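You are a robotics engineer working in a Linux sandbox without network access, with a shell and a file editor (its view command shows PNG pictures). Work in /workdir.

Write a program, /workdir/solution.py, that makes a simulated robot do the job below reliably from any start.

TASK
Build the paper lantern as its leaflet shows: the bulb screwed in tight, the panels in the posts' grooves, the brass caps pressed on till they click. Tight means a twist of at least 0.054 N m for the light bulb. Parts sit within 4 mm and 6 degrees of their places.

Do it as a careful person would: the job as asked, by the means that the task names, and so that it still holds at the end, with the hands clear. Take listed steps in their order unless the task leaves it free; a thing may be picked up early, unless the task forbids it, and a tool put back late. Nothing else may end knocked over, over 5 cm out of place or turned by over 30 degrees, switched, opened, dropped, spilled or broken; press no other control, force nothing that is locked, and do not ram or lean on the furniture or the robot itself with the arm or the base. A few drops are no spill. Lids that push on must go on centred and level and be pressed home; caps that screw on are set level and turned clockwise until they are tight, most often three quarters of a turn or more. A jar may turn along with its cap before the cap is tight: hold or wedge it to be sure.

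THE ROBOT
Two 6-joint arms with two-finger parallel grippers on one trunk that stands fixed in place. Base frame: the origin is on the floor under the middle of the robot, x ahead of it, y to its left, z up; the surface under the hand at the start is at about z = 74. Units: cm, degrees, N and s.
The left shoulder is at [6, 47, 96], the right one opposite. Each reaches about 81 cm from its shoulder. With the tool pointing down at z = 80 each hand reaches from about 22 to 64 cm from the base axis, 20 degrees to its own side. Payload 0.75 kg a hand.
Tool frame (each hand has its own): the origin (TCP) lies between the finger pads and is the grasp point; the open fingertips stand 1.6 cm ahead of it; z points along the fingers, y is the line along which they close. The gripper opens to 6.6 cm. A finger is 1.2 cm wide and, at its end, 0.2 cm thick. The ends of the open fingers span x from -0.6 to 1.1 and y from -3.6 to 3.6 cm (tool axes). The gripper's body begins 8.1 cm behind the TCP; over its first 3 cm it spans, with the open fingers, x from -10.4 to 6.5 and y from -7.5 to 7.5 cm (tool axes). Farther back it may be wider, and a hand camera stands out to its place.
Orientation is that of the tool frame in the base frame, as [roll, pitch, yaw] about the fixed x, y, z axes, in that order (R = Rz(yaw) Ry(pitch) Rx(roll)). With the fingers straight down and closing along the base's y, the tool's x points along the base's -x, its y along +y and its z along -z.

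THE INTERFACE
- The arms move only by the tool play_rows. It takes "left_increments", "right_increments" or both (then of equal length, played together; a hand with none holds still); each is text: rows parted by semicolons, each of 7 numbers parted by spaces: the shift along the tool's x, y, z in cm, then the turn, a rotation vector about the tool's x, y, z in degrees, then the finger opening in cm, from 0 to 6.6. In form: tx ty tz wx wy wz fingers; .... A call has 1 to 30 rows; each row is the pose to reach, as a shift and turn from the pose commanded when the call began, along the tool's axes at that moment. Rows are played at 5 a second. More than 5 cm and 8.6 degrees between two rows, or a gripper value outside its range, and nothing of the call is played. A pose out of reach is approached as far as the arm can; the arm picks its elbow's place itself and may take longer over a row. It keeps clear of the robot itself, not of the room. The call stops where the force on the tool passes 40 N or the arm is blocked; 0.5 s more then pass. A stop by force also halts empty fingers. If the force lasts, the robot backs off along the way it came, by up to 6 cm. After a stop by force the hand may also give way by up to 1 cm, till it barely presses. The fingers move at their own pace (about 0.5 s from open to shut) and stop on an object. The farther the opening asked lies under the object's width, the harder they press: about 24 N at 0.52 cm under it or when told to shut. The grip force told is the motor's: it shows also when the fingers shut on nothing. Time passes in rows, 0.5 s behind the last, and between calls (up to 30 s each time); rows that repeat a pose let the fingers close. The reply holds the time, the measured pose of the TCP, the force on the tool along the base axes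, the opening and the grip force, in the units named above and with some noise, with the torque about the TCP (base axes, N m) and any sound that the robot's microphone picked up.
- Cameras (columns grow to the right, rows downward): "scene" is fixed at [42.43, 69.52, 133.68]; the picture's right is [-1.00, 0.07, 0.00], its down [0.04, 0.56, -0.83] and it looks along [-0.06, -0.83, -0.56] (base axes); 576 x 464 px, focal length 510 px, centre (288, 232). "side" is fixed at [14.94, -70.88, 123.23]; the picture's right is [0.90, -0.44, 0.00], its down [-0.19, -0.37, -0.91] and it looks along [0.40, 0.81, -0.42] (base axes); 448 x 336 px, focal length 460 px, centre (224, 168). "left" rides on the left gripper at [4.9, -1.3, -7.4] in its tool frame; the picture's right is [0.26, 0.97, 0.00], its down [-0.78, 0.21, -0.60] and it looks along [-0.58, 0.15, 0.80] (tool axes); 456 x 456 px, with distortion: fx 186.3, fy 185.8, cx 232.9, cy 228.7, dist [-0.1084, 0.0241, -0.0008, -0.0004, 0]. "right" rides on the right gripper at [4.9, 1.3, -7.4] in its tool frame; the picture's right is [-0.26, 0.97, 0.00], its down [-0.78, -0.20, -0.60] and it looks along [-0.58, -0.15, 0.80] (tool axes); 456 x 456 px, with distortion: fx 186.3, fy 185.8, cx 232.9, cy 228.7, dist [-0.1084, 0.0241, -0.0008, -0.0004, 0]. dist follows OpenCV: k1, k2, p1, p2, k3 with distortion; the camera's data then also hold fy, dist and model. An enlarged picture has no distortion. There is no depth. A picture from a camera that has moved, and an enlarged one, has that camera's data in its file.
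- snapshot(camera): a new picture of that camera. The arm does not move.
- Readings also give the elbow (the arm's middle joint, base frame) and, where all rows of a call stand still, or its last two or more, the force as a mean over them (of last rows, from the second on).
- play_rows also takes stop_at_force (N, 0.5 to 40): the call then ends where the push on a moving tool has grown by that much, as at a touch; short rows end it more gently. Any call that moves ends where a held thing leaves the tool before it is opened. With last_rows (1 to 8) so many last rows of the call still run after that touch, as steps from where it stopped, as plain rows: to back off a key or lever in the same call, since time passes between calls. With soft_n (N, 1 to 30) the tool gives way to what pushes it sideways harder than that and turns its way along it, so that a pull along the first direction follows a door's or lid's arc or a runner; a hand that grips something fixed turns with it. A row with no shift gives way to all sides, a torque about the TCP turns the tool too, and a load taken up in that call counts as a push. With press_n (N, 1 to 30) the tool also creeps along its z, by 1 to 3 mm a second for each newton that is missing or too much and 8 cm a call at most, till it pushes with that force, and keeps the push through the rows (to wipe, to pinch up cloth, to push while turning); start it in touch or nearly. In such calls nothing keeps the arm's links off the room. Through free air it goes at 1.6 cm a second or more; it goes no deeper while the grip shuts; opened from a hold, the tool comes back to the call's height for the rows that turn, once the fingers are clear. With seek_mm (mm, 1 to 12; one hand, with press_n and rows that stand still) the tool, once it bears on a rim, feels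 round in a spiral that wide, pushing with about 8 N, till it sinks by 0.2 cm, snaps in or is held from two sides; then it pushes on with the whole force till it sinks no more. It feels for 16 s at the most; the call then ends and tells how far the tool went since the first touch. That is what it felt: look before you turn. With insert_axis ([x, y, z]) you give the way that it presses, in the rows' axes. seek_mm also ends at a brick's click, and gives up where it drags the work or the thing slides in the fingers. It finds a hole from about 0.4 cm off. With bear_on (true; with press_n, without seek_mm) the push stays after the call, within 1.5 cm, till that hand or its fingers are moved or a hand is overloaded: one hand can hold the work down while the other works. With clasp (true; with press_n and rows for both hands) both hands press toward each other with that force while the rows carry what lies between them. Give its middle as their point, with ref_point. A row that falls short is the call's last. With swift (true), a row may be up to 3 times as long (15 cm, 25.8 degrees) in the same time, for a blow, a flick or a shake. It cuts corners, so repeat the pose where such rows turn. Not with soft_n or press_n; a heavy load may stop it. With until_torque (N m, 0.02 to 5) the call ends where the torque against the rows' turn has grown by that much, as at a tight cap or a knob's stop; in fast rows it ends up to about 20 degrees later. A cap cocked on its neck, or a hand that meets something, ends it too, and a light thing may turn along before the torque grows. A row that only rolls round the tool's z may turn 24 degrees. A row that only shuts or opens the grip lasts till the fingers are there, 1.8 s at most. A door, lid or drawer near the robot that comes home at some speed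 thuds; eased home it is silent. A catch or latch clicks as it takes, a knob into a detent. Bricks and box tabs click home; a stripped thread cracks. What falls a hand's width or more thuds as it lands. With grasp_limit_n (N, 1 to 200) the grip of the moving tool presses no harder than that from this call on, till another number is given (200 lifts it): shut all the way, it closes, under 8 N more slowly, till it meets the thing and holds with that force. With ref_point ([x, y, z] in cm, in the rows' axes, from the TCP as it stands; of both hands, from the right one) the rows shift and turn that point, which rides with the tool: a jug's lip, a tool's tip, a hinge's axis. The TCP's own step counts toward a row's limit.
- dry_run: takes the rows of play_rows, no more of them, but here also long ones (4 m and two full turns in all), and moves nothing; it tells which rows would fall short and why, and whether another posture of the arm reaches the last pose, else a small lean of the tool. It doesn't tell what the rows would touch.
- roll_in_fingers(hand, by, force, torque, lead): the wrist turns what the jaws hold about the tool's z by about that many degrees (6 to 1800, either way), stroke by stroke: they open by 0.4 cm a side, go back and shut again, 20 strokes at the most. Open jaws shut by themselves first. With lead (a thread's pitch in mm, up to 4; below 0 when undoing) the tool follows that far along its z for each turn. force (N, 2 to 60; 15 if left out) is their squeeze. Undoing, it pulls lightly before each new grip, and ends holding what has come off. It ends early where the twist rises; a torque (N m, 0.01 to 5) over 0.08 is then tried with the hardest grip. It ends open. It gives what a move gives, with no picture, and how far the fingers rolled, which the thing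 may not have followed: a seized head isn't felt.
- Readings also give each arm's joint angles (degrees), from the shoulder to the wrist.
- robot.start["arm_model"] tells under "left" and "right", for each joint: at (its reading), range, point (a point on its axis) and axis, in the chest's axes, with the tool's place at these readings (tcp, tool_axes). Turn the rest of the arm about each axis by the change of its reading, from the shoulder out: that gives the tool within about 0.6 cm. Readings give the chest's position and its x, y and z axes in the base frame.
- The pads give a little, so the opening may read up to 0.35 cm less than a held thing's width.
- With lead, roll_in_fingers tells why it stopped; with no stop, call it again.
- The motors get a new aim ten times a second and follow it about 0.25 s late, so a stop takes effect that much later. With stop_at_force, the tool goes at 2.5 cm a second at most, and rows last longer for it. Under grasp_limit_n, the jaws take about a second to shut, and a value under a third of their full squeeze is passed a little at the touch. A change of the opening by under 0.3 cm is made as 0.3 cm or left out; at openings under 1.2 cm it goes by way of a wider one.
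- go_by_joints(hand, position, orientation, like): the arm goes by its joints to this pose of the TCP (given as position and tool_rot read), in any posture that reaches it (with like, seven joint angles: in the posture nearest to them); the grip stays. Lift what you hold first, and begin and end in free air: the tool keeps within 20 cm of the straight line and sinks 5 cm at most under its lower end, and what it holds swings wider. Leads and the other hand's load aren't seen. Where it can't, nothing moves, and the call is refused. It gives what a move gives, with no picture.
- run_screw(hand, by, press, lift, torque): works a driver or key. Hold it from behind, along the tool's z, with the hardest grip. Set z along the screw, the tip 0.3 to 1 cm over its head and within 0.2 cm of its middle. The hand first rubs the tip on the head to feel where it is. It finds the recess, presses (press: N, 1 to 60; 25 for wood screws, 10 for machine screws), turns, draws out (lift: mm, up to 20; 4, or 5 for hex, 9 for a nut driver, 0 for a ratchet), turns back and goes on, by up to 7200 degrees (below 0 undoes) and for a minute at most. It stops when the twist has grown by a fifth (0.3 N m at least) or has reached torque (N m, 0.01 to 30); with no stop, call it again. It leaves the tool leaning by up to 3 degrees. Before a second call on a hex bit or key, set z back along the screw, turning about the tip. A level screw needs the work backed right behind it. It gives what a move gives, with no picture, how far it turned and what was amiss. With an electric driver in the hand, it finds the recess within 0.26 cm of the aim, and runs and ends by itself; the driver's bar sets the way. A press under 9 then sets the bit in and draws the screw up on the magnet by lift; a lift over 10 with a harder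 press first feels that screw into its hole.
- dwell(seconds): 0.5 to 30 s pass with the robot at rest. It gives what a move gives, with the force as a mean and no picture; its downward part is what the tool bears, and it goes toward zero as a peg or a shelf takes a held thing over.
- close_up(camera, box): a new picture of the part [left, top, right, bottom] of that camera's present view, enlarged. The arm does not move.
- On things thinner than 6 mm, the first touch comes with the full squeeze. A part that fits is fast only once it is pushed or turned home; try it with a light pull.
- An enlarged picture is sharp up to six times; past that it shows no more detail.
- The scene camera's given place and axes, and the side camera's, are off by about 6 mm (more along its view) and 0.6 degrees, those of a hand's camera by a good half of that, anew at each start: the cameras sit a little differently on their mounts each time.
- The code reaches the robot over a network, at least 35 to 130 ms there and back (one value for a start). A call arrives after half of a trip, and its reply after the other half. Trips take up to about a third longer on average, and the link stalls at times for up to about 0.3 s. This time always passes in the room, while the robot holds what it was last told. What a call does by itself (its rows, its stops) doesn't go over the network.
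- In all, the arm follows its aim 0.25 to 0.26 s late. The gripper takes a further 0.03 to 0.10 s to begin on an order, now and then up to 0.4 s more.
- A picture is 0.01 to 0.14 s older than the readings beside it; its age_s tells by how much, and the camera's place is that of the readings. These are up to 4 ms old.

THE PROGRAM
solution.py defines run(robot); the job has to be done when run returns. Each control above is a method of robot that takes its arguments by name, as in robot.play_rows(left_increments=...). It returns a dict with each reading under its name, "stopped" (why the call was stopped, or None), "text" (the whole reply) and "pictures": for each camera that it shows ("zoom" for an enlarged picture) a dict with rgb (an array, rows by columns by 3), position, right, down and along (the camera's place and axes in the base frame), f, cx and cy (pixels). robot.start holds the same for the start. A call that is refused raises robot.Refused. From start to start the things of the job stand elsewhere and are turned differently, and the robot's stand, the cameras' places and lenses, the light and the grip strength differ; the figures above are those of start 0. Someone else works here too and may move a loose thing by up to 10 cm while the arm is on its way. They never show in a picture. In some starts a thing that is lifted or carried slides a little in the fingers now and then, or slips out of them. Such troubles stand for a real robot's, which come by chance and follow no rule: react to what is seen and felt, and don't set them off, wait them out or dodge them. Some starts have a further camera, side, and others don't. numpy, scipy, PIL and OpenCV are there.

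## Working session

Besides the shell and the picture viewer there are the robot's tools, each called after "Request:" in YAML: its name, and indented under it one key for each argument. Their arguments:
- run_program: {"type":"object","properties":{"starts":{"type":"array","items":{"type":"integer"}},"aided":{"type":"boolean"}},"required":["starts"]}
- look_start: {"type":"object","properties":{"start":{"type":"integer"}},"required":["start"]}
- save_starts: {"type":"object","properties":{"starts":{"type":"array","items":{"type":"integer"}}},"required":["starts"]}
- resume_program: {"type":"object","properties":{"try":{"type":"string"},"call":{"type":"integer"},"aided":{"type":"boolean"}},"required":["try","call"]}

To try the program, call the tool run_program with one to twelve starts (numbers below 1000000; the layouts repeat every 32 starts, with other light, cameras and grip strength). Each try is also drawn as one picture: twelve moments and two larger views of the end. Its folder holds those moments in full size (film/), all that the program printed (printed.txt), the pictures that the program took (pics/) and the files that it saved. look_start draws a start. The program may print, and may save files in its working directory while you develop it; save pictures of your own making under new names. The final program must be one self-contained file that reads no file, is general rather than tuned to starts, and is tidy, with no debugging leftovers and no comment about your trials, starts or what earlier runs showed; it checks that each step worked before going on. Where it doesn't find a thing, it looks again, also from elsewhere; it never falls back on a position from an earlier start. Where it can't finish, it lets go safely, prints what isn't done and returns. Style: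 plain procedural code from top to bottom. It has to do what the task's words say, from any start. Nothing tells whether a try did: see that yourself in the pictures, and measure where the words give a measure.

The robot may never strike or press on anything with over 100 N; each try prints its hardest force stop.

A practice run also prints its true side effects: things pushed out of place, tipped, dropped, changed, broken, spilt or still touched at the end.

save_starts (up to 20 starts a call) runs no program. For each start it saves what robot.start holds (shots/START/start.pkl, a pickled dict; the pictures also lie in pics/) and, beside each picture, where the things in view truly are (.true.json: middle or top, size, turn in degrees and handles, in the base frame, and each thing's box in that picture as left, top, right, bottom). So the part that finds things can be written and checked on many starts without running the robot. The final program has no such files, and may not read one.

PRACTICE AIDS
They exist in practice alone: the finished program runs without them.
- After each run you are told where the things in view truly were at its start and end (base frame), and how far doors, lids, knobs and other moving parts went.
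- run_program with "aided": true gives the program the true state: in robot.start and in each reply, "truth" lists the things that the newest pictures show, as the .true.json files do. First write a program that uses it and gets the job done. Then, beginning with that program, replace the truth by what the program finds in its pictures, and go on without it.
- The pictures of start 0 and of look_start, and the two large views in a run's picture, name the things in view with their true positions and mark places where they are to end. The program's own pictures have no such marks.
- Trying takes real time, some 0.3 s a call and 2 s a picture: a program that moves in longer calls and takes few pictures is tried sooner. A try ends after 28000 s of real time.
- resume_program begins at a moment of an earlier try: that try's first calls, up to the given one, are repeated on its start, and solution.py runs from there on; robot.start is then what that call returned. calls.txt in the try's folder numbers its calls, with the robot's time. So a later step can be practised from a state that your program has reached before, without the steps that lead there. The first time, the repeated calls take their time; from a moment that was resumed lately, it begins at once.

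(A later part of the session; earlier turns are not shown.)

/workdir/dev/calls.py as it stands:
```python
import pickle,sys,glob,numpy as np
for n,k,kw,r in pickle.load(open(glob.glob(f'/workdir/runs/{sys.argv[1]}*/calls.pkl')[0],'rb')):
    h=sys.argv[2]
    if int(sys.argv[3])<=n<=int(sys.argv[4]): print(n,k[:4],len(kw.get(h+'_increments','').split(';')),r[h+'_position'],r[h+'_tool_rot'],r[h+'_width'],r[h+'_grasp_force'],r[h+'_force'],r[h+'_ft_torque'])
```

View /tmp/m.png

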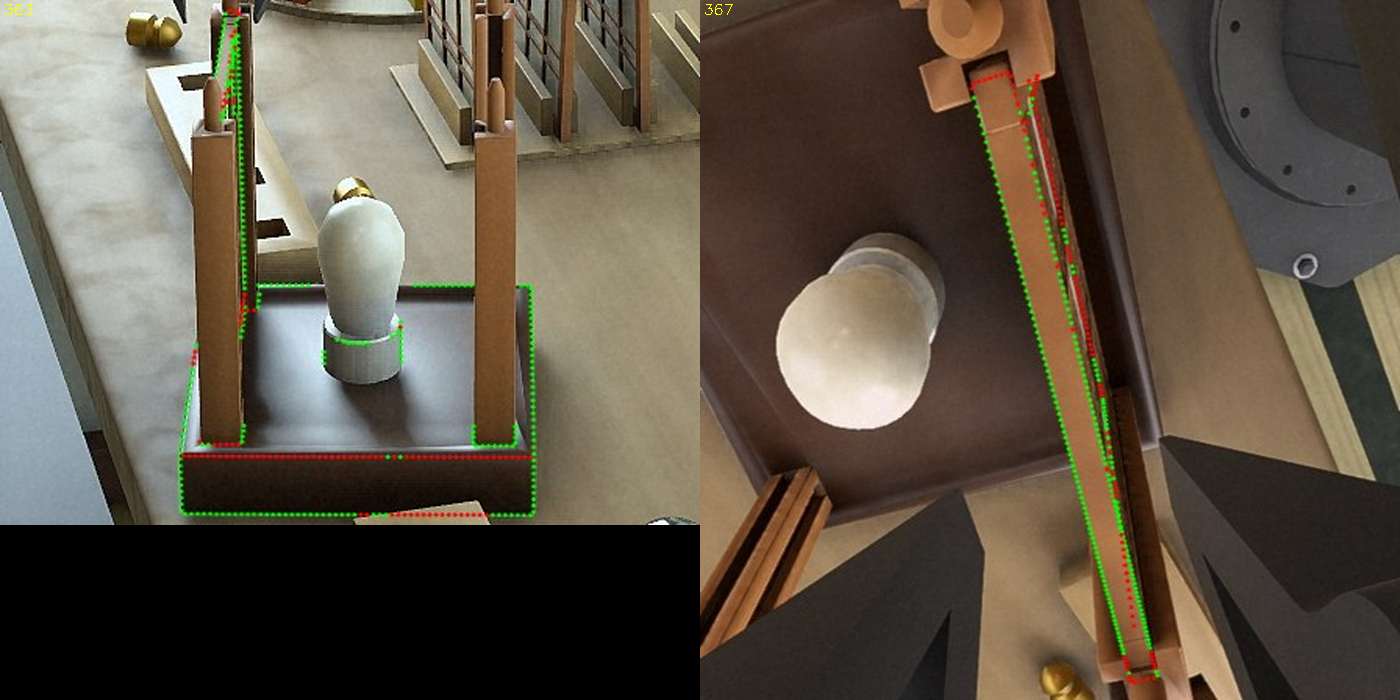

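```bash
cd /workdir && grep -H "no longer in the hand\|left the tool\|slid\b" runs/0{29,30,31}*/log.txt | cut -c1-220; for s in 029_start1 031_start39; do ./lg $s | grep -B7 -A3 "no longer in the hand" | cut -c1-200; done
```

```text
runs/029_start0/log.txt:[489 979s]    reply play_rows stopped in row 4 (right hand): the held thing left the tool; the commanded pose is now the measured one
runs/029_start0/log.txt:[533 1046s]    reply play_rows stopped in row 4 (left hand): the held thing left the tool; the commanded pose is now the measured one
runs/029_start1/log.txt:[123 318s]    reply play_rows stopped in row 17 (right hand): the held thing left the tool; the commanded pose is now the measured one
runs/029_start1/log.txt:[124 319s] !! Trouble: bulb is no longer in the hand.
runs/029_start1/log.txt:[431 895s]    reply play_rows stopped in row 5 (right hand): the held thing left the tool; the commanded pose is now the measured one
runs/029_start1/log.txt:[462 944s]    reply play_rows stopped in row 5 (right hand): the held thing left the tool; the commanded pose is now the measured one
runs/029_start1/log.txt:[497 1004s]    reply play_rows stopped in row 4 (right hand): the held thing left the tool; the commanded pose is now the measured one
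runs/029_start1/log.txt:[552 1116s]    reply play_rows stopped in row 4 (right hand): the held thing left the tool; the commanded pose is now the measured one
runs/030_start2/log.txt:[504 970s]    reply play_rows stopped in row 5 (left hand): the held thing left the tool; the commanded pose is now the measured one
runs/030_start2/log.txt:[626 1207s]    reply play_rows stopped in row 5 (left hand): the held thing left the tool; the commanded pose is now the measured one
runs/031_start36/log.txt:[196 438s]    reply play_rows stopped in row 14 (left hand): the held thing left the tool; the commanded pose is now the measured one
runs/031_start36/log.txt:[204 453s]    reply play_rows stopped in row 14 (left hand): the held thing left the tool; the commanded pose is now the measured one
runs/031_start38/log.txt:[575 1048s]    reply play_rows stopped in row 4 (left hand): the held thing left the tool; the commanded pose is now the measured one
runs/031_start39/log.txt:[615 1213s]    reply play_rows stopped in row 4 (right hand): the held thing left the tool; the commanded pose is now the measured one
runs/031_start39/log.txt:[623 1228s]    reply play_rows stopped in row 6 (right hand): the held thing left the tool; the commanded pose is now the measured one
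runs/031_start39/log.txt:[624 1229s] !! Trouble: cap 1 is no longer in the hand.
runs/031_start39/log.txt:[660 1281s]    reply play_rows stopped in row 1 (left hand): the held thing left the tool; the commanded pose is now the measured one
runs/031_start39/log.txt:[662 1283s]    reply play_rows stopped in row 1 (left hand): the held thing left the tool; the commanded pose is now the measured one
runs/031_start39/log.txt:[673 1295s]    reply play_rows stopped in row 1 (left hand): the held thing left the tool; the commanded pose is now the measured one
runs/031_start39/log.txt:[674 1296s]    reply go_by_joints heard: snap | stopped (left hand): the held thing left the tool; the commanded pose is now the measured one
runs/031_start39/log.txt:[803 1521s]    reply play_rows stopped in row 6 (left hand): the held thing left the tool; the commanded pose is now the measured one
runs/031_start40/log.txt:[514 1001s]    reply play_rows stopped in row 4 (right hand): the held thing left the tool; the commanded pose is now the measured one
runs/031_start40/log.txt:[546 1075s]    reply play_rows stopped in row 3 (right hand): the held thing left the tool; the commanded pose is now the measured one
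runs/031_start41/log.txt:[199 419s]    reply play_rows stopped in row 15 (right hand): the held thing left the tool; the commanded pose is now the measured one
runs/031_start41/log.txt:[207 434s]    reply play_rows stopped in row 16 (right hand): the held thing left the tool; the commanded pose is now the measured one
runs/031_start41/log.txt:[215 448s]    reply play_rows stopped in row 12 (right hand): the held thing left the tool; the commanded pose is now the measured one
runs/031_start45/log.txt:[505 1006s]    reply play_rows stopped in row 10 (left hand): the held thing left the tool; the commanded pose is now the measured one
runs/031_start45/log.txt:[521 1026s]    reply play_rows stopped in row 8 (left hand): the held thing left the tool; the commanded pose is now the measured one
runs/031_start47/log.txt:[460 868s]    reply play_rows stopped in row 5 (left hand): the held thing left the tool; the commanded pose is now the measured one
runs/031_start47/log.txt:[539 1005s]    reply play_rows stopped in row 4 (left hand): the held thing left the tool; the commanded pose is now the measured one
[112 262s] ===== fit_next bulb
[112 262s] pick_up right bulb lean -1 az -134 at [-0.45  0.    0.77] [ 32.54 -33.55  74.83] yaw -108.3 tilt 79.3
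[119 294s]   -> line_up None sd 0.189 mm [ 322.7 -338.4  795.6] deg [ 72.1  53.  -88.8]
[119 294s]   -> pick_up width 2.02
[119 294s] put_down right [ 42.55 -39.07  74.8 ] yaw 120.0 tilt 79.0
[123 318s]    reply play_rows stopped in row 17 (right hand): the held thing left the tool; the commanded pose is now the measured one
[124 319s] lose bulb
[124 319s] !! Trouble: bulb is no longer in the hand.
[125 319s]    see 125 right bulb q0.04 n221 s3 REJECTED [-0.01  0.21  0.02] [-2.4  0.1  0.1]
[126 319s]    see 126 side bulb q0.09 n113 s2 REJECTED [-0.17 -0.11 -0.05] [ 1.8 -0.1 -0. ]
[127 319s]    see 127 right bulb q0.03 n221 s3 REJECTED [-0.01  0.13  0.06] [-3.4  0.2  0. ]
[615 1213s]    reply play_rows stopped in row 4 (right hand): the held thing left the tool; the commanded pose is now the measured one
[616 1214s]   press tips mm [0.5 0.2 3. ] [34.19 -4.16 94.37] F [0. 0. 0.] read [-0.5  0.9 -1.6] w 0.85 0.10
[617 1215s] CHECKPOINT press_cap 11
[617 1215s] ===== fit_next cap
[617 1215s] pick_up right cap 1 lean 50 az -58 at [-0.84  0.    1.83] [ 55.23 -32.69  74.85] yaw 137.0 tilt 89.9
[623 1228s]    reply play_rows stopped in row 6 (right hand): the held thing left the tool; the commanded pose is now the measured one
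[624 1229s] lose cap 1
[624 1229s] !! Trouble: cap 1 is no longer in the hand.
[625 1229s]    see 625 right cap 1 q0.77 n221 s5 WIDER [-0.07  0.34 -0.28] [15.7 -0.3 -0.4]
[626 1229s]   -> is_at cap 1 True
[626 1229s] pick_up right cap 1 lean -40 az -74 at [-0.53  0.    2.14] [ 55.25 -33.1   74.88] yaw 121.4 tilt 89.7
```

```bash
cd /workdir && ./lg 031_start39 | awk '/===== fit_next cap/{f=1} f' | grep -v "line_up\|hover\|CHECKPOINT" | cut -c1-190 | sed -n '1,140p' | grep -n "=====\|!!\|snap\|pressing\|is_seated\|let_go\|press tips" | cut -c1-170
```

```text
1:[589 1170s] ===== fit_next cap
5:[602 1192s] let_go right cap 4 [34.14 -4.25 91.55] yaw -1.2 tilt 0.5 lean -70 az 0
6:[605 1196s]   -> is_seated cap 4 1 True mm [-0.3  0.7  2.3] deg [ -0.5  -0.9 -90. ]
7:[605 1196s] ===== press_cap cap 4
8:[605 1196s]   -> pressing_pose right opening 0.80 x [-0.5  -0.87 -0.  ] y [-0.87  0.5   0.  ] z [ 0.  0. -1.]
9:[611 1209s]   press tips mm [-0.2 -0.1 -0.9] [34.12 -4.18 93.98] F [-0.02 -0.   -1.5 ] read [ 0.  -0.1  4.5] w 0.81 0.50
10:[612 1209s]   press tips mm [ 0.4 -0.5 -1.5] [34.18 -4.22 93.92] F [-0. -0. -5.] read [1.9 2.6 9.5] w 0.85 2.10
11:[613 1210s]   press tips mm [ 0.8 -1.  -1.7] [34.2  -4.24 93.9 ] F [-0. -0. -8.] read [-0.3  0.8 11.5] w 0.85 2.10
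12:[614 1212s]    reply play_rows heard: snap
13:[614 1212s]   press tips mm [ 0.8 -2.  -3.8] [34.15 -4.3  93.69] F [ -0.  -0. -11.] read [-2.9 -5.2 13.3] w 0.93 14.10
15:[616 1214s]   press tips mm [0.5 0.2 3. ] [34.19 -4.16 94.37] F [0. 0. 0.] read [-0.5  0.9 -1.6] w 0.85 0.10
16:[617 1215s] ===== fit_next cap
20:[624 1229s] !! Trouble: cap 1 is no longer in the hand.
26:[644 1258s] let_go right cap 1 [34.29  6.81 91.49] yaw -1.2 tilt 1.1 lean 51 az -2
27:[647 1262s]   -> is_seated cap 1 0 True mm [0.3 0.8 2.5] deg [  2.   1. -90.]
28:[647 1262s] ===== press_cap cap 1
29:[647 1262s]   -> pressing_pose left opening 0.73 x [-0.26  0.97 -0.  ] y [0.97 0.26 0.  ] z [ 0. -0. -1.]
30:[657 1278s]   press tips mm [-0.4 -0.1 -1.1] [34.33  6.86 94.03] F [ 0.06 -0.02 -1.5 ] read [ 1.3 -0.3  1.8] w 0.81 0.00
31:[658 1279s]   press tips mm [-1.8  0.4 -4. ] [34.19  6.91 93.74] F [-0. -0. -5.] read [-0.4  0.1  5.7] w 1.15 7.10
32:[659 1280s]   press tips mm [-2.3 -0.4 -1.8] [34.27  6.8  93.96] F [-0. -0. -8.] read [-3.8  7.1  6.5] w 0.74 10.70
34:[661 1282s]   press tips mm [-1.9 -0.8 -2.4] [34.38  6.81 93.9 ] F [ -0.  -0. -11.] read [ 2.3 -2.7  3.5] w 0.85 7.30
36:[663 1284s]   press tips mm [-0.3  1.1  0.3] [34.35  6.98 94.17] F [0. 0. 0.] read [ 0.2 -1.2 -1.3] w 0.78 0.00
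37:[664 1285s] !! Trouble: cap 1 has not clicked.
38:[664 1285s]   -> pressing_pose left opening 0.70 x [-0.26  0.97 -0.  ] y [0.97 0.26 0.  ] z [ 0. -0. -1.]
39:[670 1292s]   press tips mm [-0.  -0.5  1. ] [34.44  6.73 94.24] F [ 0.   0.  -1.5] read [-2.7  3.9  5.6] w 0.67 0.00
40:[671 1293s]   press tips mm [-0.5 -0.6  0.8] [34.39  6.72 94.23] F [-0. -0. -5.] read [ 2.4 -1.5 11.3] w 0.67 0.00
41:[672 1294s]   press tips mm [-0.8 -1.2  0.5] [34.39  6.71 94.2 ] F [-0. -0. -8.] read [ 1.9 -2.9 14.9] w 0.67 0.00
43:[674 1296s]    reply go_by_joints heard: snap | stopped (left hand): the held thing left the tool; the commanded pose is now the measured one
44:[674 1296s]   press tips mm [-0.9 -0.1  0.4] [34.41  6.87 94.19] F [ -0.  -0. -11.] read [-2.5  3.8 -1.7] w 0.78 5.30
45:[675 1297s]   press tips mm [ 0.5 -0.8  1.4] [34.49  6.7  94.28] F [0. 0. 0.] read [-4.8  6.3  1.3] w 0.59 0.00
46:[676 1299s] ===== fit_next cap
51:[690 1329s] let_go right cap 3 [ 33.51 -12.54  74.92] yaw -60.1 tilt 89.9 lean 0 az -66
55:[711 1363s] let_go right cap 3 [45.08 -4.17 91.54] yaw 89.9 tilt 0.1 lean -50 az 89
56:[714 1366s]   -> is_seated cap 3 2 True mm [0.8 0.3 2.7] deg [ 0.1 -0.9  0. ]
57:[714 1366s] ===== press_cap cap 3
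58:[714 1366s]   -> pressing_pose right opening 0.81 x [ 0.71 -0.71 -0.  ] y [-0.68 -0.68 -0.26] z [ 0.18  0.18 -0.97]
59:[723 1384s]   press tips mm [1.  0.2 0.2] [45.01 -4.35 94.11] F [ 0.28  0.26 -1.45] read [2.3 1.9 6.1] w 0.81 0.60
60:[724 1385s]   press tips mm [-0.3 -0.9 -0.2] [44.88 -4.46 94.08] F [-0. -0. -5.] read [-1.4 -0.8  7.2] w 0.85 1.20
61:[725 1386s]   press tips mm [-1.1 -2.  -0.8] [44.82 -4.51 94.02] F [-0. -0. -8.] read [-4.3 -5.6 10.8] w 0.89 1.50
62:[726 1387s]   press tips mm [ 0.  -0.7 -1.3] [45.   -4.28 93.97] F [ -0.  -0. -11.] read [-4.7 -5.7 11.2] w 0.89 1.90
63:[727 1388s]   press tips mm [-1.2 -2.1 -1.7] [44.82 -4.48 93.93] F [ -0.  -0. -14.] read [ 6.7  5.  20.6] w 0.93 2.50
64:[728 1389s]   press tips mm [-1.8 -2.8 -1.7] [44.82 -4.48 93.93] F [ -0.  -0. -17.] read [-1.8 -3.6 17.4] w 0.93 3.00
65:[729 1390s]    reply play_rows heard: snap
66:[729 1390s]   press tips mm [-3.5 -3.3 -2.1] [44.71 -4.45 93.89] F [ -0.  -0. -20.] read [-6.6 -6.  19.1] w 0.93 2.20
67:[730 1392s]   press tips mm [3.2 0.7 4.6] [45.23 -4.3  94.55] F [0. 0. 0.] read [ 6.9  5.8 -0.8] w 0.81 0.10
68:[731 1393s] ===== fit_next cap
73:[745 1430s] let_go right cap 2 [ 27.07 -14.55  74.94] yaw -30.3 tilt 90.0 lean 10 az -32
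77:[767 1473s] let_go right cap 2 [45.35  6.6  91.64] yaw 89.0 tilt 1.1 lean -38 az 89
78:[770 1476s]   -> is_seated cap 2 3 True mm [0.6 0.7 2.9] deg [ 0.3 -0.1  0.1]
79:[770 1476s] ===== press_cap cap 2
80:[770 1476s]   -> pressing_pose left opening 0.81 x [ 0.71  0.71 -0.  ] y [ 0.7  -0.7   0.13] z [ 0.09 -0.09 -0.99]
81:[778 1493s]   press tips mm [ 0.5 -0.8 -0.1] [45.2   6.69 94.14] F [ 0.15 -0.15 -1.49] read [ 2.8 -3.3  7.9] w 0.81 0.00
82:[779 1494s]   press tips mm [-0.1 -0.6 -0.6] [45.15  6.7  94.09] F [-0. -0. -5.] read [ 5.2 -4.7 13.7] w 0.85 1.60
83:[780 1495s]   press tips mm [-0.8 -0.4 -0.6] [45.08  6.78 94.09] F [-0. -0. -8.] read [ 3.2 -3.3 15. ] w 0.85 1.10
84:[781 1496s]   press tips mm [-1.6  0.  -0.9] [45.04  6.81 94.06] F [ -0.  -0. -11.] read [ 3.6 -4.5 18.8] w 0.85 0.90
85:[782 1497s]   press tips mm [-2.2  0.2 -1.3] [45.07  6.8  94.02] F [ -0.  -0. -14.] read [-4.2  5.  14.7] w 0.89 1.30
86:[783 1498s]   press tips mm [-2.8  0.6 -1.4] [45.06  6.81 94.02] F [ -0.  -0. -17.] read [-4.5  5.3 16.7] w 0.89 1.80
87:[784 1498s]   press tips mm [-3.   1.1 -1.4] [45.1   6.83 94.02] F [ -0.  -0. -20.] read [-4.1  5.7 20.8] w 0.89 1.60
88:[785 1499s]   press tips mm [-3.6  1.8 -1.5] [45.08  6.86 94.01] F [ -0.  -0. -23.] read [-6.2  7.1 22.1] w 0.89 2.00
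89:[786 1500s]   press tips mm [-4.6  2.6 -1.6] [45.03  6.88 94.  ] F [ -0.  -0. -26.] read [-6.9  9.  23.7] w 0.93 2.50
90:[787 1501s]   press tips mm [-5.3  3.2 -1.7] [45.04  6.86 93.99] F [ -0.  -0. -29.] read [-9.1 10.2 26.9] w 0.93 2.10
91:[788 1501s]   press tips mm [-5.8  3.4 -2. ] [45.08  6.81 93.96] F [ -0.  -0. -32.] read [-5.1  6.1 30.9] w 0.93 2.40
92:[789 1503s]   press tips mm [-0.   0.1  0.4] [45.15  6.78 94.2 ] F [0. 0. 0.] read [ 9.3 -9.8  2.2] w 0.81 0.20
93:[790 1504s] !! Trouble: cap 2 has not clicked.
94:[790 1504s]   -> pressing_pose left opening 0.74 x [ 0.97  0.26 -0.  ] y [ 0.26 -0.96  0.13] z [ 0.03 -0.13 -0.99]
95:[797 1514s]   press tips mm [-1.3 -0.4 -2. ] [45.12  6.74 93.97] F [ 0.05 -0.19 -1.49] read [-4.1  5.1 -0.4] w 1.00 1.50
96:[798 1516s]   press tips mm [-0.8  0.8 -3.7] [45.16  6.87 93.8 ] F [-0. -0. -5.] read [ 2.6 -3.1 11.4] w 0.89 14.90
97:[799 1516s]   press tips mm [-1.2  1.5 -3.5] [45.18  6.88 93.82] F [-0. -0. -8.] read [-6.4  6.8  5.9] w 0.89 14.70
98:[800 1517s]   press tips mm [-0.9  2.3 -3.3] [45.25  6.9  93.84] F [ -0.  -0. -11.] read [-6.   5.5 10.2] w 0.89 14.70
99:[801 1518s]   press tips mm [-0.5  2.9 -3.5] [45.28  6.88 93.82] F [ -0.  -0. -14.] read [-5.3  4.3 13.4] w 0.89 14.30
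100:[802 1519s]    reply play_rows heard: snap
101:[802 1519s]   press tips mm [-1.3  4.7 -4.5] [45.17  6.99 93.72] F [ -0.  -0. -17.] read [-4.6  2.8 17.5] w 0.89 14.00
103:[804 1522s]   press tips mm [ 1.5 -1.   2.4] [45.4   6.68 94.41] F [0. 0. 0.] read [ 2.5 -2.4  0.6] w 0.81 0.10
104:[807 1529s] !! The lantern is built.
```

```bash
cd /workdir && ls runs/031_start39 | head -30 | tr '\n' ' '; ./lg 031_start39 see | awk '/^\[647 /{f=1} /^\[677 /{f=0} f' | cut -c1-220; python3 dev/calls.py 031_start39 left 655 677 | cut -c1-220
```

```text
calls.pkl calls.txt cp_0080.pkl cp_0145.pkl cp_0162.pkl cp_0236.pkl cp_0262.pkl cp_0294.pkl cp_0316.pkl cp_0338.pkl cp_0362.pkl cp_0386.pkl cp_0541.pkl cp_0570.pkl cp_0589.pkl cp_0605.pkl cp_0617.pkl cp_0647.pkl cp_0676.pkl cp_0714.pkl cp_0731.pkl cp_0770.pkl cp_0805.pkl film film.png log.txt pics printed.txt solution.py views [647 1262s]    see 647 right frame q0.79 n524 s2  [ 0.01 -0.04  0.01] [ 0.1  0.  -0.1]
[647 1262s]    see 647 right cap 1 q0.76 n70 s4  [-0.07 -0.07 -0.08] [ 0.6  1.9 -0. ]
[647 1262s]   -> is_seated cap 1 0 True mm [0.3 0.8 2.5] deg [  2.   1. -90.]
[647 1262s] CHECKPOINT fit_next 12
[647 1262s] ===== press_cap cap 1
[647 1262s]   -> pressing_pose left opening 0.73 x [-0.26  0.97 -0.  ] y [0.97 0.26 0.  ] z [ 0. -0. -1.]
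[650 1270s]    see 650 left cap 1 q0.86 n160 s4  [ 0.07  0.01 -0.08] [-0.7 -2.1  0.1]
[657 1278s]   press tips mm [-0.4 -0.1 -1.1] [34.33  6.86 94.03] F [ 0.06 -0.02 -1.5 ] read [ 1.3 -0.3  1.8] w 0.81 0.00
[658 1279s]   press tips mm [-1.8  0.4 -4. ] [34.19  6.91 93.74] F [-0. -0. -5.] read [-0.4  0.1  5.7] w 1.15 7.10
[659 1280s]   press tips mm [-2.3 -0.4 -1.8] [34.27  6.8  93.96] F [-0. -0. -8.] read [-3.8  7.1  6.5] w 0.74 10.70
[660 1281s]    reply play_rows stopped in row 1 (left hand): the held thing left the tool; the commanded pose is now the measured one
[661 1282s]   press tips mm [-1.9 -0.8 -2.4] [34.38  6.81 93.9 ] F [ -0.  -0. -11.] read [ 2.3 -2.7  3.5] w 0.85 7.30
[662 1283s]    reply play_rows stopped in row 1 (left hand): the held thing left the tool; the commanded pose is now the measured one
[663 1284s]   press tips mm [-0.3  1.1  0.3] [34.35  6.98 94.17] F [0. 0. 0.] read [ 0.2 -1.2 -1.3] w 0.78 0.00
[664 1285s] !! Trouble: cap 1 has not clicked.
[664 1285s]   -> pressing_pose left opening 0.70 x [-0.26  0.97 -0.  ] y [0.97 0.26 0.  ] z [ 0. -0. -1.]
[666 1287s]    see 666 left cap 1 q0.86 n160 s1  [ 0.04 -0.07 -0.04] [0.  0.  0.2]
[670 1292s]   press tips mm [-0.  -0.5  1. ] [34.44  6.73 94.24] F [ 0.   0.  -1.5] read [-2.7  3.9  5.6] w 0.67 0.00
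[671 1293s]   press tips mm [-0.5 -0.6  0.8] [34.39  6.72 94.23] F [-0. -0. -5.] read [ 2.4 -1.5 11.3] w 0.67 0.00
[672 1294s]   press tips mm [-0.8 -1.2  0.5] [34.39  6.71 94.2 ] F [-0. -0. -8.] read [ 1.9 -2.9 14.9] w 0.67 0.00
[673 1295s]    reply play_rows stopped in row 1 (left hand): the held thing left the tool; the commanded pose is now the measured one
[674 1296s]    reply go_by_joints heard: snap | stopped (left hand): the held thing left the tool; the commanded pose is now the measured one
[674 1296s]   press tips mm [-0.9 -0.1  0.4] [34.41  6.87 94.19] F [ -0.  -0. -11.] read [-2.5  3.8 -1.7] w 0.78 5.30
[675 1297s]   press tips mm [ 0.5 -0.8  1.4] [34.49  6.7  94.28] F [0. 0. 0.] read [-4.8  6.3  1.3] w 0.59 0.00
[676 1299s] CHECKPOINT press_cap 12
[676 1299s] ===== fit_next cap
[676 1299s] pick_up right cap 3 lean 0 az 157 at [-0.95  0.    1.6 ] [ 35.06 -26.94  74.85] yaw -16.4 tilt 90.1
[678 1309s]    see 678 right cap 3 q0.82 n216 s2  [-0.13  0.11  0.09] [-0.1 -0.1  0.2]
[684 1316s]    see 684 right cap 3 q0.92 n195 s0  [0.03 0.03 0.01] [0.3 0.2 0.4]
[684 1316s]   -> line_up None sd 0.112 mm [ 351.3 -268.4  793.3] deg [ 13.5  89.5 -12.5]
[684 1316s]   -> pick_up width 1.59
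[684 1316s] put_down right [ 33.34 -12.52  74.84] yaw -60.0 tilt 90.0
[685 1316s]    see 685 scene cap 2 q0.75 n111 s1  [ 0.   -0.   -0.02] [ 0.2 -0.1  0.1]
[688 1326s]    see 688 right cap 3 q0.92 n193 s0  [-0.02  0.   -0.01] [ 0.1 -0.1 -0.2]
[688 1326s]   -> line_up None sd 0.127 mm [ 335.3 -125.1  794.6] deg [ 46.7  80.7 -46.9]
[689 1328s]   -> hover mm [-2.   1.8  0.8] deg [ 0.1 -0.1  0.2]
[690 1329s]   -> ease_in mm [-0.8  1.3  1. ] deg [ 0.1 -0.1  0.2] F [-0. -0. -1.] read [1.9 1.7 1.6]
[690 1329s] let_go right cap 3 [ 33.51 -12.54  74.92] yaw -60.1 tilt 89.9 lean 0 az -66
[693 1332s]    see 693 right cap 3 q0.82 n212 s1  [-0.04  0.36  0.11] [-0.4 -0.   0. ]
[693 1332s] pick_up right cap 3 lean 40 az 120 at [-0.92  0.    1.68] [ 33.66 -12.46  74.85] yaw -59.6 tilt 89.9
[696 1342s]    see 696 right cap 3 q0.83 n180 s3  [-0.06 -0.02  0.08] [ 0.  -0.2  0.1]
[702 1348s]    see 702 right cap 3 q0.78 n127 s0  [-0.02 -0.04  0.02] [-0.3  0.5  0.3]
[702 1348s]   -> line_up None sd 0.116 mm [ 338.2 -124.3  794.1] deg [ 46.7  81.1 -46.3]
[702 1348s]   -> pick_up width 1.59
[705 1358s]    see 705 right frame q0.71 n482 s1  [ 0.09 -0.01 -0.02] [-0.2  0.1  0.8]
[705 1358s]    see 705 right cap 3 q0.81 n44 s0  [-0.   -0.01 -0.03] [-0.2  0.2 -0. ]
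[706 1358s]    see 706 scene frame q0.58 n911 s2  [-0.    0.05  0.  ] [-0.1 -0.   0.1]
[706 1358s]    see 706 scene cap 3 q0.80 n38 s1  [ 0.03  0.   -0.03] [ 0.3 -0.2  0. ]
[706 1358s]   -> line_up frame sd 0.030 mm [-56.4 -57.3  41. ] deg [-0.  -0.1 -0.5]
[709 1361s]   -> hover mm [0.3 0.  0.1] deg [ 0.2 -0.1 -0.3]
[710 1363s]   -> ease_in mm [-1.3  0.7 -3.4] deg [-0.5  0.5  0.5] F [-0.  -0.  -1.5] read [2.1 1.2 3.3]
[711 1363s]    see 711 right frame q0.74 n498 s0  [-0.   -0.03  0.02] [-0.   0.  -0.2]
[711 1363s]    see 711 right cap 3 q0.75 n36 s0  [ 0.    0.01 -0.01] [ 0.4 -0.3  0. ]
[711 1363s]   -> line_up frame sd 0.074 mm [-55.4 -53.5  11.3] deg [0.2 0.2 0.3]
[711 1363s] let_go right cap 3 [45.08 -4.17 91.54] yaw 89.9 tilt 0.1 lean -50 az 89
[714 1366s]    see 714 right frame q0.73 n634 s2  [ 0.02 -0.02  0.02] [-0.1  0.   0.1]
[714 1366s]    see 714 right cap 3 q0.57 n52 s4  [-0.06  0.1  -0.09] [ 0.1 -0.9 -0. ]
[714 1366s]   -> is_seated cap 3 2 True mm [0.8 0.3 2.7] deg [ 0.1 -0.9  0. ]
[714 1366s] CHECKPOINT fit_next 13
[714 1366s] ===== press_cap cap 3
[714 1366s]   -> pressing_pose right opening 0.81 x [ 0.71 -0.71 -0.  ] y [-0.68 -0.68 -0.26] z [ 0.18  0.18 -0.97]
[717 1377s]    see 717 right cap 3 q0.82 n163 s2  [-0.15  0.03 -0.01] [-0.3  0.7  0.4]
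[723 1384s]   press tips mm [1.  0.2 0.2] [45.01 -4.35 94.11] F [ 0.28  0.26 -1.45] read [2.3 1.9 6.1] w 0.81 0.60
[724 1385s]   press tips mm [-0.3 -0.9 -0.2] [44.88 -4.46 94.08] F [-0. -0. -5.] read [-1.4 -0.8  7.2] w 0.85 1.20
[725 1386s]   press tips mm [-1.1 -2.  -0.8] [44.82 -4.51 94.02] F [-0. -0. -8.] read [-4.3 -5.6 10.8] w 0.89 1.50
[726 1387s]   press tips mm [ 0.  -0.7 -1.3] [45.   -4.28 93.97] F [ -0.  -0. -11.] read [-4.7 -5.7 11.2] w 0.89 1.90
[727 1388s]   press tips mm [-1.2 -2.1 -1.7] [44.82 -4.48 93.93] F [ -0.  -0. -14.] read [ 6.7  5.  20.6] w 0.93 2.50
[728 1389s]   press tips mm [-1.8 -2.8 -1.7] [44.82 -4.48 93.93] F [ -0.  -0. -17.] read [-1.8 -3.6 17.4] w 0.93 3.00
[729 1390s]    reply play_rows heard: snap
[729 1390s]   press tips mm [-3.5 -3.3 -2.1] [44.71 -4.45 93.89] F [ -0.  -0. -20.] read [-6.6 -6.  19.1] w 0.93 2.20
[730 1392s]   press tips mm [3.2 0.7 4.6] [45.23 -4.3  94.55] F [0. 0. 0.] read [ 6.9  5.8 -0.8] w 0.81 0.10
[731 1393s] CHECKPOINT press_cap 13
[731 1393s] ===== fit_next cap
[731 1393s] pick_up right cap 2 lean 10 az -154 at [-0.99  0.    1.43] [26.46 -9.73 74.85] yaw -139.6 tilt 90.0
[733 1404s]    see 733 right cap 2 q0.84 n217 s1  [-0.02  0.07 -0.08] [ 0.1  0.1 -0.1]
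[740 1411s]    see 740 right cap 2 q0.87 n215 s2  [-0.01  0.02 -0.27] [-0.1 -0.5  0.4]
[740 1411s]   -> line_up None sd 0.114 mm [268.2 -99.  793. ] deg [ 112.1   25.  -113.4]
[740 1411s]   -> pick_up width 1.59
[740 1411s] put_down right [ 26.82 -14.5   74.84] yaw -30.0 tilt 90.0
[743 1427s]    see 743 scene cap 2 q0.92 n48 s0  [-0.05 -0.02 -0.05] [-0.   0.4 -0.1]
[743 1427s]   -> line_up None sd 0.143 mm [ 270.6 -144.   795.7] deg [ 23.8  88.3 -23.3]
[744 1429s]   -> hover mm [-1.1  1.3  2.3] deg [0.2 0.3 0.1]
[745 1430s]   -> ease_in mm [-1.   0.8  2.4] deg [ 0.3 -0.  -0.1] F [-0. -0. -1.] read [0.4 0.9 4.9]
[745 1430s] let_go right cap 2 [ 27.07 -14.55  74.94] yaw -30.3 tilt 90.0 lean 10 az -32
[748 1433s]    see 748 right cap 2 q0.84 n229 s1  [-0.02  0.26  0.29] [0.3 0.  0.2]
[748 1433s] pick_up right cap 2 lean 50 az 150 at [-0.84  0.    1.83] [ 27.17 -14.44  74.85] yaw -30.3 tilt 90.0
[751 1449s]    see 751 right cap 2 q0.85 n178 s1  [-0.03 -0.06  0.07] [-0.1 -0.1  0. ]
[757 1455s]    see 757 scene cap 2 q0.78 n79 s0  [-0.02 -0.03 -0.1 ] [-0.3  0.3 -0.3]
[757 1455s]   -> line_up None sd 0.174 mm [ 271.9 -144.5  792.8] deg [ 23.4  88.  -24.1]
[757 1455s]   -> pick_up width 1.63
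[760 1466s]    see 760 right frame q0.98 n84 s2  [-0.05  0.12 -0.17] [ 0.2  0.1 -0.2]
[760 1466s]    see 760 right cap 2 q0.67 n37 s1  [0.08 0.01 0.05] [ 0.4 -2.4  0.3]
[761 1466s]    see 761 scene frame q0.69 n928 s5  [ 0.08 -0.06 -0.01] [-0.2  0.   0. ]
[761 1466s]    see 761 scene cap 2 q0.78 n52 s3  [-0.   -0.02 -0.1 ] [-0.3  0.6  0.3]
[761 1466s]   -> line_up frame sd 0.037 mm [ 55.3 -57.3  43.4] deg [ 0.3 -2.1  0.4]
[765 1471s]   -> hover mm [-0.4 -0.5  0.3] deg [-0.2 -0.  -0.2]
[766 1473s]   -> ease_in mm [-2.  -1.1 -4.3] deg [-0.4  0.7  0.2] F [-0.  -0.  -1.5] read [-2.6 -1.2  2.1]
[767 1473s]    see 767 right frame q0.82 n121 s3  [-0.11 -0.03 -0.1 ] [ 0.1  0.1 -0.7]
[767 1473s]    see 767 right cap 2 q0.66 n21 s1  [ 0.01 -0.03  0.06] [-0.1 -1.5 -0.5]
[767 1473s]   -> line_up frame sd 0.098 mm [ 54.2 -54.8  12.3] deg [-0.2 -0.9  0.4]
[767 1473s] let_go right cap 2 [45.35  6.6  91.64] yaw 89.0 tilt 1.1 lean -38 az 89
[770 1476s]    see 770 scene frame q0.64 n909 s13  [ 0.05  0.04 -0.02] [0.1 0.1 0.5]
[770 1476s]    see 770 scene cap 2 q0.79 n71 s0  [ 0.01 -0.01 -0.01] [ 0.2 -0.2 -0. ]
[770 1476s]   -> is_seated cap 2 3 True mm [0.6 0.7 2.9] deg [ 0.3 -0.1  0.1]
[770 1476s] CHECKPOINT fit_next 14
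[770 1476s] ===== press_cap cap 2
[770 1476s]   -> pressing_pose left opening 0.81 x [ 0.71  0.71 -0.  ] y [ 0.7  -0.7   0.13] z [ 0.09 -0.09 -0.99]
[773 1487s]    see 773 left cap 2 q0.89 n163 s1  [-0.04 -0.   -0.03] [-0.5  0.3  0.2]
[778 1493s]   press tips mm [ 0.5 -0.8 -0.1] [45.2   6.69 94.14] F [ 0.15 -0.15 -1.49] read [ 2.8 -3.3  7.9] w 0.81 0.00
[779 1494s]   press tips mm [-0.1 -0.6 -0.6] [45.15  6.7  94.09] F [-0. -0. -5.] read [ 5.2 -4.7 13.7] w 0.85 1.60
[780 1495s]   press tips mm [-0.8 -0.4 -0.6] [45.08  6.78 94.09] F [-0. -0. -8.] read [ 3.2 -3.3 15. ] w 0.85 1.10
[781 1496s]   press tips mm [-1.6  0.  -0.9] [45.04  6.81 94.06] F [ -0.  -0. -11.] read [ 3.6 -4.5 18.8] w 0.85 0.90
[782 1497s]   press tips mm [-2.2  0.2 -1.3] [45.07  6.8  94.02] F [ -0.  -0. -14.] read [-4.2  5.  14.7] w 0.89 1.30
[783 1498s]   press tips mm [-2.8  0.6 -1.4] [45.06  6.81 94.02] F [ -0.  -0. -17.] read [-4.5  5.3 16.7] w 0.89 1.80
[784 1498s]   press tips mm [-3.   1.1 -1.4] [45.1   6.83 94.02] F [ -0.  -0. -20.] read [-4.1  5.7 20.8] w 0.89 1.60
[785 1499s]   press tips mm [-3.6  1.8 -1.5] [45.08  6.86 94.01] F [ -0.  -0. -23.] read [-6.2  7.1 22.1] w 0.89 2.00
[786 1500s]   press tips mm [-4.6  2.6 -1.6] [45.03  6.88 94.  ] F [ -0.  -0. -26.] read [-6.9  9.  23.7] w 0.93 2.50
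[787 1501s]   press tips mm [-5.3  3.2 -1.7] [45.04  6.86 93.99] F [ -0.  -0. -29.] read [-9.1 10.2 26.9] w 0.93 2.10
[788 1501s]   press tips mm [-5.8  3.4 -2. ] [45.08  6.81 93.96] F [ -0.  -0. -32.] read [-5.1  6.1 30.9] w 0.93 2.40
[789 1503s]   press tips mm [-0.   0.1  0.4] [45.15  6.78 94.2 ] F [0. 0. 0.] read [ 9.3 -9.8  2.2] w 0.81 0.20
[790 1504s] !! Trouble: cap 2 has not clicked.
[790 1504s]   -> pressing_pose left opening 0.74 x [ 0.97  0.26 -0.  ] y [ 0.26 -0.96  0.13] z [ 0.03 -0.13 -0.99]
[792 1507s]    see 792 left cap 2 q0.84 n163 s0  [ 0.   -0.04 -0.04] [ 0.  -0.  -0.2]
[797 1514s]   press tips mm [-1.3 -0.4 -2. ] [45.12  6.74 93.97] F [ 0.05 -0.19 -1.49] read [-4.1  5.1 -0.4] w 1.00 1.50
[798 1516s]   press tips mm [-0.8  0.8 -3.7] [45.16  6.87 93.8 ] F [-0. -0. -5.] read [ 2.6 -3.1 11.4] w 0.89 14.90
[799 1516s]   press tips mm [-1.2  1.5 -3.5] [45.18  6.88 93.82] F [-0. -0. -8.] read [-6.4  6.8  5.9] w 0.89 14.70
[800 1517s]   press tips mm [-0.9  2.3 -3.3] [45.25  6.9  93.84] F [ -0.  -0. -11.] read [-6.   5.5 10.2] w 0.89 14.70
[801 1518s]   press tips mm [-0.5  2.9 -3.5] [45.28  6.88 93.82] F [ -0.  -0. -14.] read [-5.3  4.3 13.4] w 0.89 14.30
[802 1519s]    reply play_rows heard: snap
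[802 1519s]   press tips mm [-1.3  4.7 -4.5] [45.17  6.99 93.72] F [ -0.  -0. -17.] read [-4.6  2.8 17.5] w 0.89 14.00
[803 1521s]    reply play_rows stopped in row 6 (left hand): the held thing left the tool; the commanded pose is now the measured one
[804 1522s]   press tips mm [ 1.5 -1.   2.4] [45.4   6.68 94.41] F [0. 0. 0.] read [ 2.5 -2.4  0.6] w 0.81 0.10
[805 1523s] CHECKPOINT press_cap 14
[807 1529s] !! The lantern is built.
[807 1529s] END real 2721s cpu 236s
655 play 1 [34.66, 6.15, 96.63] [176.3, 2.1, 102.6] 2.7 0.0 [0.7, -0.2, 3.0] [0.1, -0.01, -0.01]
656 play 3 [34.67, 6.18, 96.6] [176.3, 2.0, 102.9] 0.81 0.1 [1.6, -2.0, 2.8] [0.09, -0.03, 0.0]
657 play 3 [34.67, 6.23, 95.52] [176.3, 2.0, 102.9] 0.81 0.0 [1.3, -0.3, 1.8] [0.14, 0.02, 0.04]
658 play 1 [34.55, 6.28, 95.22] [176.9, 1.5, 103.0] 1.15 7.1 [-0.4, 0.1, 5.7] [-0.06, -0.02, 0.02]
659 play 1 [34.63, 6.17, 95.44] [176.8, 1.6, 103.0] 0.74 10.7 [-3.8, 7.1, 6.5] [-0.1, -0.03, -0.01]
660 play 2 [34.74, 6.17, 95.37] [177.1, 1.5, 103.0] 0.85 7.3 [-0.5, 2.0, 4.3] [-0.16, -0.04, 0.02]
661 go_b 1 [34.75, 6.18, 95.38] [177.1, 1.5, 103.0] 0.85 6.4 [2.3, -2.7, 3.5] [0.1, 0.05, 0.03]
662 play 1 [34.67, 6.37, 95.66] [176.4, 1.8, 102.5] 0.78 0.0 [-3.5, 4.2, -1.8] [-0.18, -0.03, 0.0]
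663 go_b 1 [34.69, 6.35, 95.66] [176.4, 1.9, 102.5] 0.78 0.1 [0.2, -1.2, -1.3] [-0.07, 0.01, -0.01]
664 play 3 [34.54, 6.34, 98.55] [176.6, 1.6, 102.7] 2.59 0.0 [0.8, -1.2, -4.0] [-0.09, -0.16, -0.01]
665 play 3 [34.83, 6.22, 101.08] [178.6, 0.7, 102.9] 2.59 0.1 [-5.7, 8.4, -3.6] [-0.14, -0.14, 0.0]
667 play 2 [34.92, 6.21, 99.36] [178.3, 0.7, 102.9] 2.59 0.0 [1.6, -0.9, 2.5] [0.09, 0.14, -0.01]
668 play 3 [34.86, 6.19, 96.58] [178.4, 0.6, 102.9] 2.59 0.1 [0.7, -1.3, 2.9] [0.12, 0.04, 0.0]
669 play 3 [34.86, 6.18, 96.37] [178.5, 0.4, 102.9] 0.78 0.2 [-2.5, 3.0, 0.0] [0.01, -0.1, -0.01]
670 play 3 [34.84, 6.1, 95.69] [178.2, 0.9, 102.8] 0.67 0.0 [-2.7, 3.9, 5.6] [-0.06, -0.04, -0.02]
671 play 1 [34.8, 6.09, 95.67] [178.4, 0.9, 102.8] 0.67 0.0 [2.4, -1.5, 11.3] [0.18, 0.08, -0.02]
672 play 1 [34.8, 6.08, 95.64] [178.4, 0.9, 102.8] 0.67 0.0 [1.9, -2.9, 14.9] [0.17, 0.11, -0.02]
673 play 1 [34.82, 6.18, 95.65] [178.4, 1.0, 102.6] 0.37 5.3 [0.5, -1.0, 8.4] [0.12, 0.08, 0.03]
674 go_b 1 [34.82, 6.24, 95.63] [178.4, 0.8, 102.6] 0.78 0.0 [-2.5, 3.8, -1.7] [-0.15, -0.05, -0.01]
675 play 1 [34.89, 6.06, 95.73] [178.1, 0.5, 103.0] 0.59 0.0 [-4.8, 6.3, 1.3] [-0.06, -0.13, 0.01]
676 play 3 [34.79, 6.18, 98.25] [178.5, 0.4, 103.1] 2.63 0.0 [0.3, -0.7, -3.5] [-0.07, -0.14, 0.0]
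677 play 1 [34.78, 6.19, 98.27] [178.5, 0.4, 103.1] 2.63 0.1 [0.8, -0.8, -4.0] [-0.08, -0.13, 0.0]
```

```bash
cd /workdir && ls runs/031_start39/film runs/031_start39/pics | head -30 | tr '\n' ' '; tail -5 runs/031_start39/printed.txt; grep -rl "92.8" runs/031_start39 --include=*.txt --include=*.json | head; ls runs | tail -15
```

```text
runs/031_start39/film: 00_0s.png 01_51s.png 02_95s.png 03_156s.png 04_252s.png 05_358s.png 06_548s.png 07_755s.png 08_993s.png 09_1162s.png 10_1358s.png 11_1529s.png  runs/031_start39/pics: 000_left.json 000_left.png 000_right.json 000_right.png 000_scene.json 000_scene.png 000_side.json 000_side.png 006_zoom.json 006_zoom.png 007_zoom.json 007_zoom.png 008_zoom.json 008_zoom.png 009_zoom.json Trouble: panel 3 does not go into its grooves.
Trouble: cap 1 is no longer in the hand.
Trouble: cap 1 has not clicked.
Trouble: cap 2 has not clicked.
The lantern is built.
runs/031_start39/log.txt
runs/031_start39/pics/415_zoom.json
runs/031_start39/pics/130_zoom.json
runs/031_start39/pics/055_zoom.json
runs/031_start39/pics/352_zoom.json
runs/031_start39/pics/083_zoom.json
runs/031_start39/pics/678_zoom.json
029_start2
029_start4
030_start2
031_start35
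031_start36
031_start38
031_start39
031_start40
031_start41
031_start42
031_start43
031_start44
031_start45
031_start46
031_start47
```

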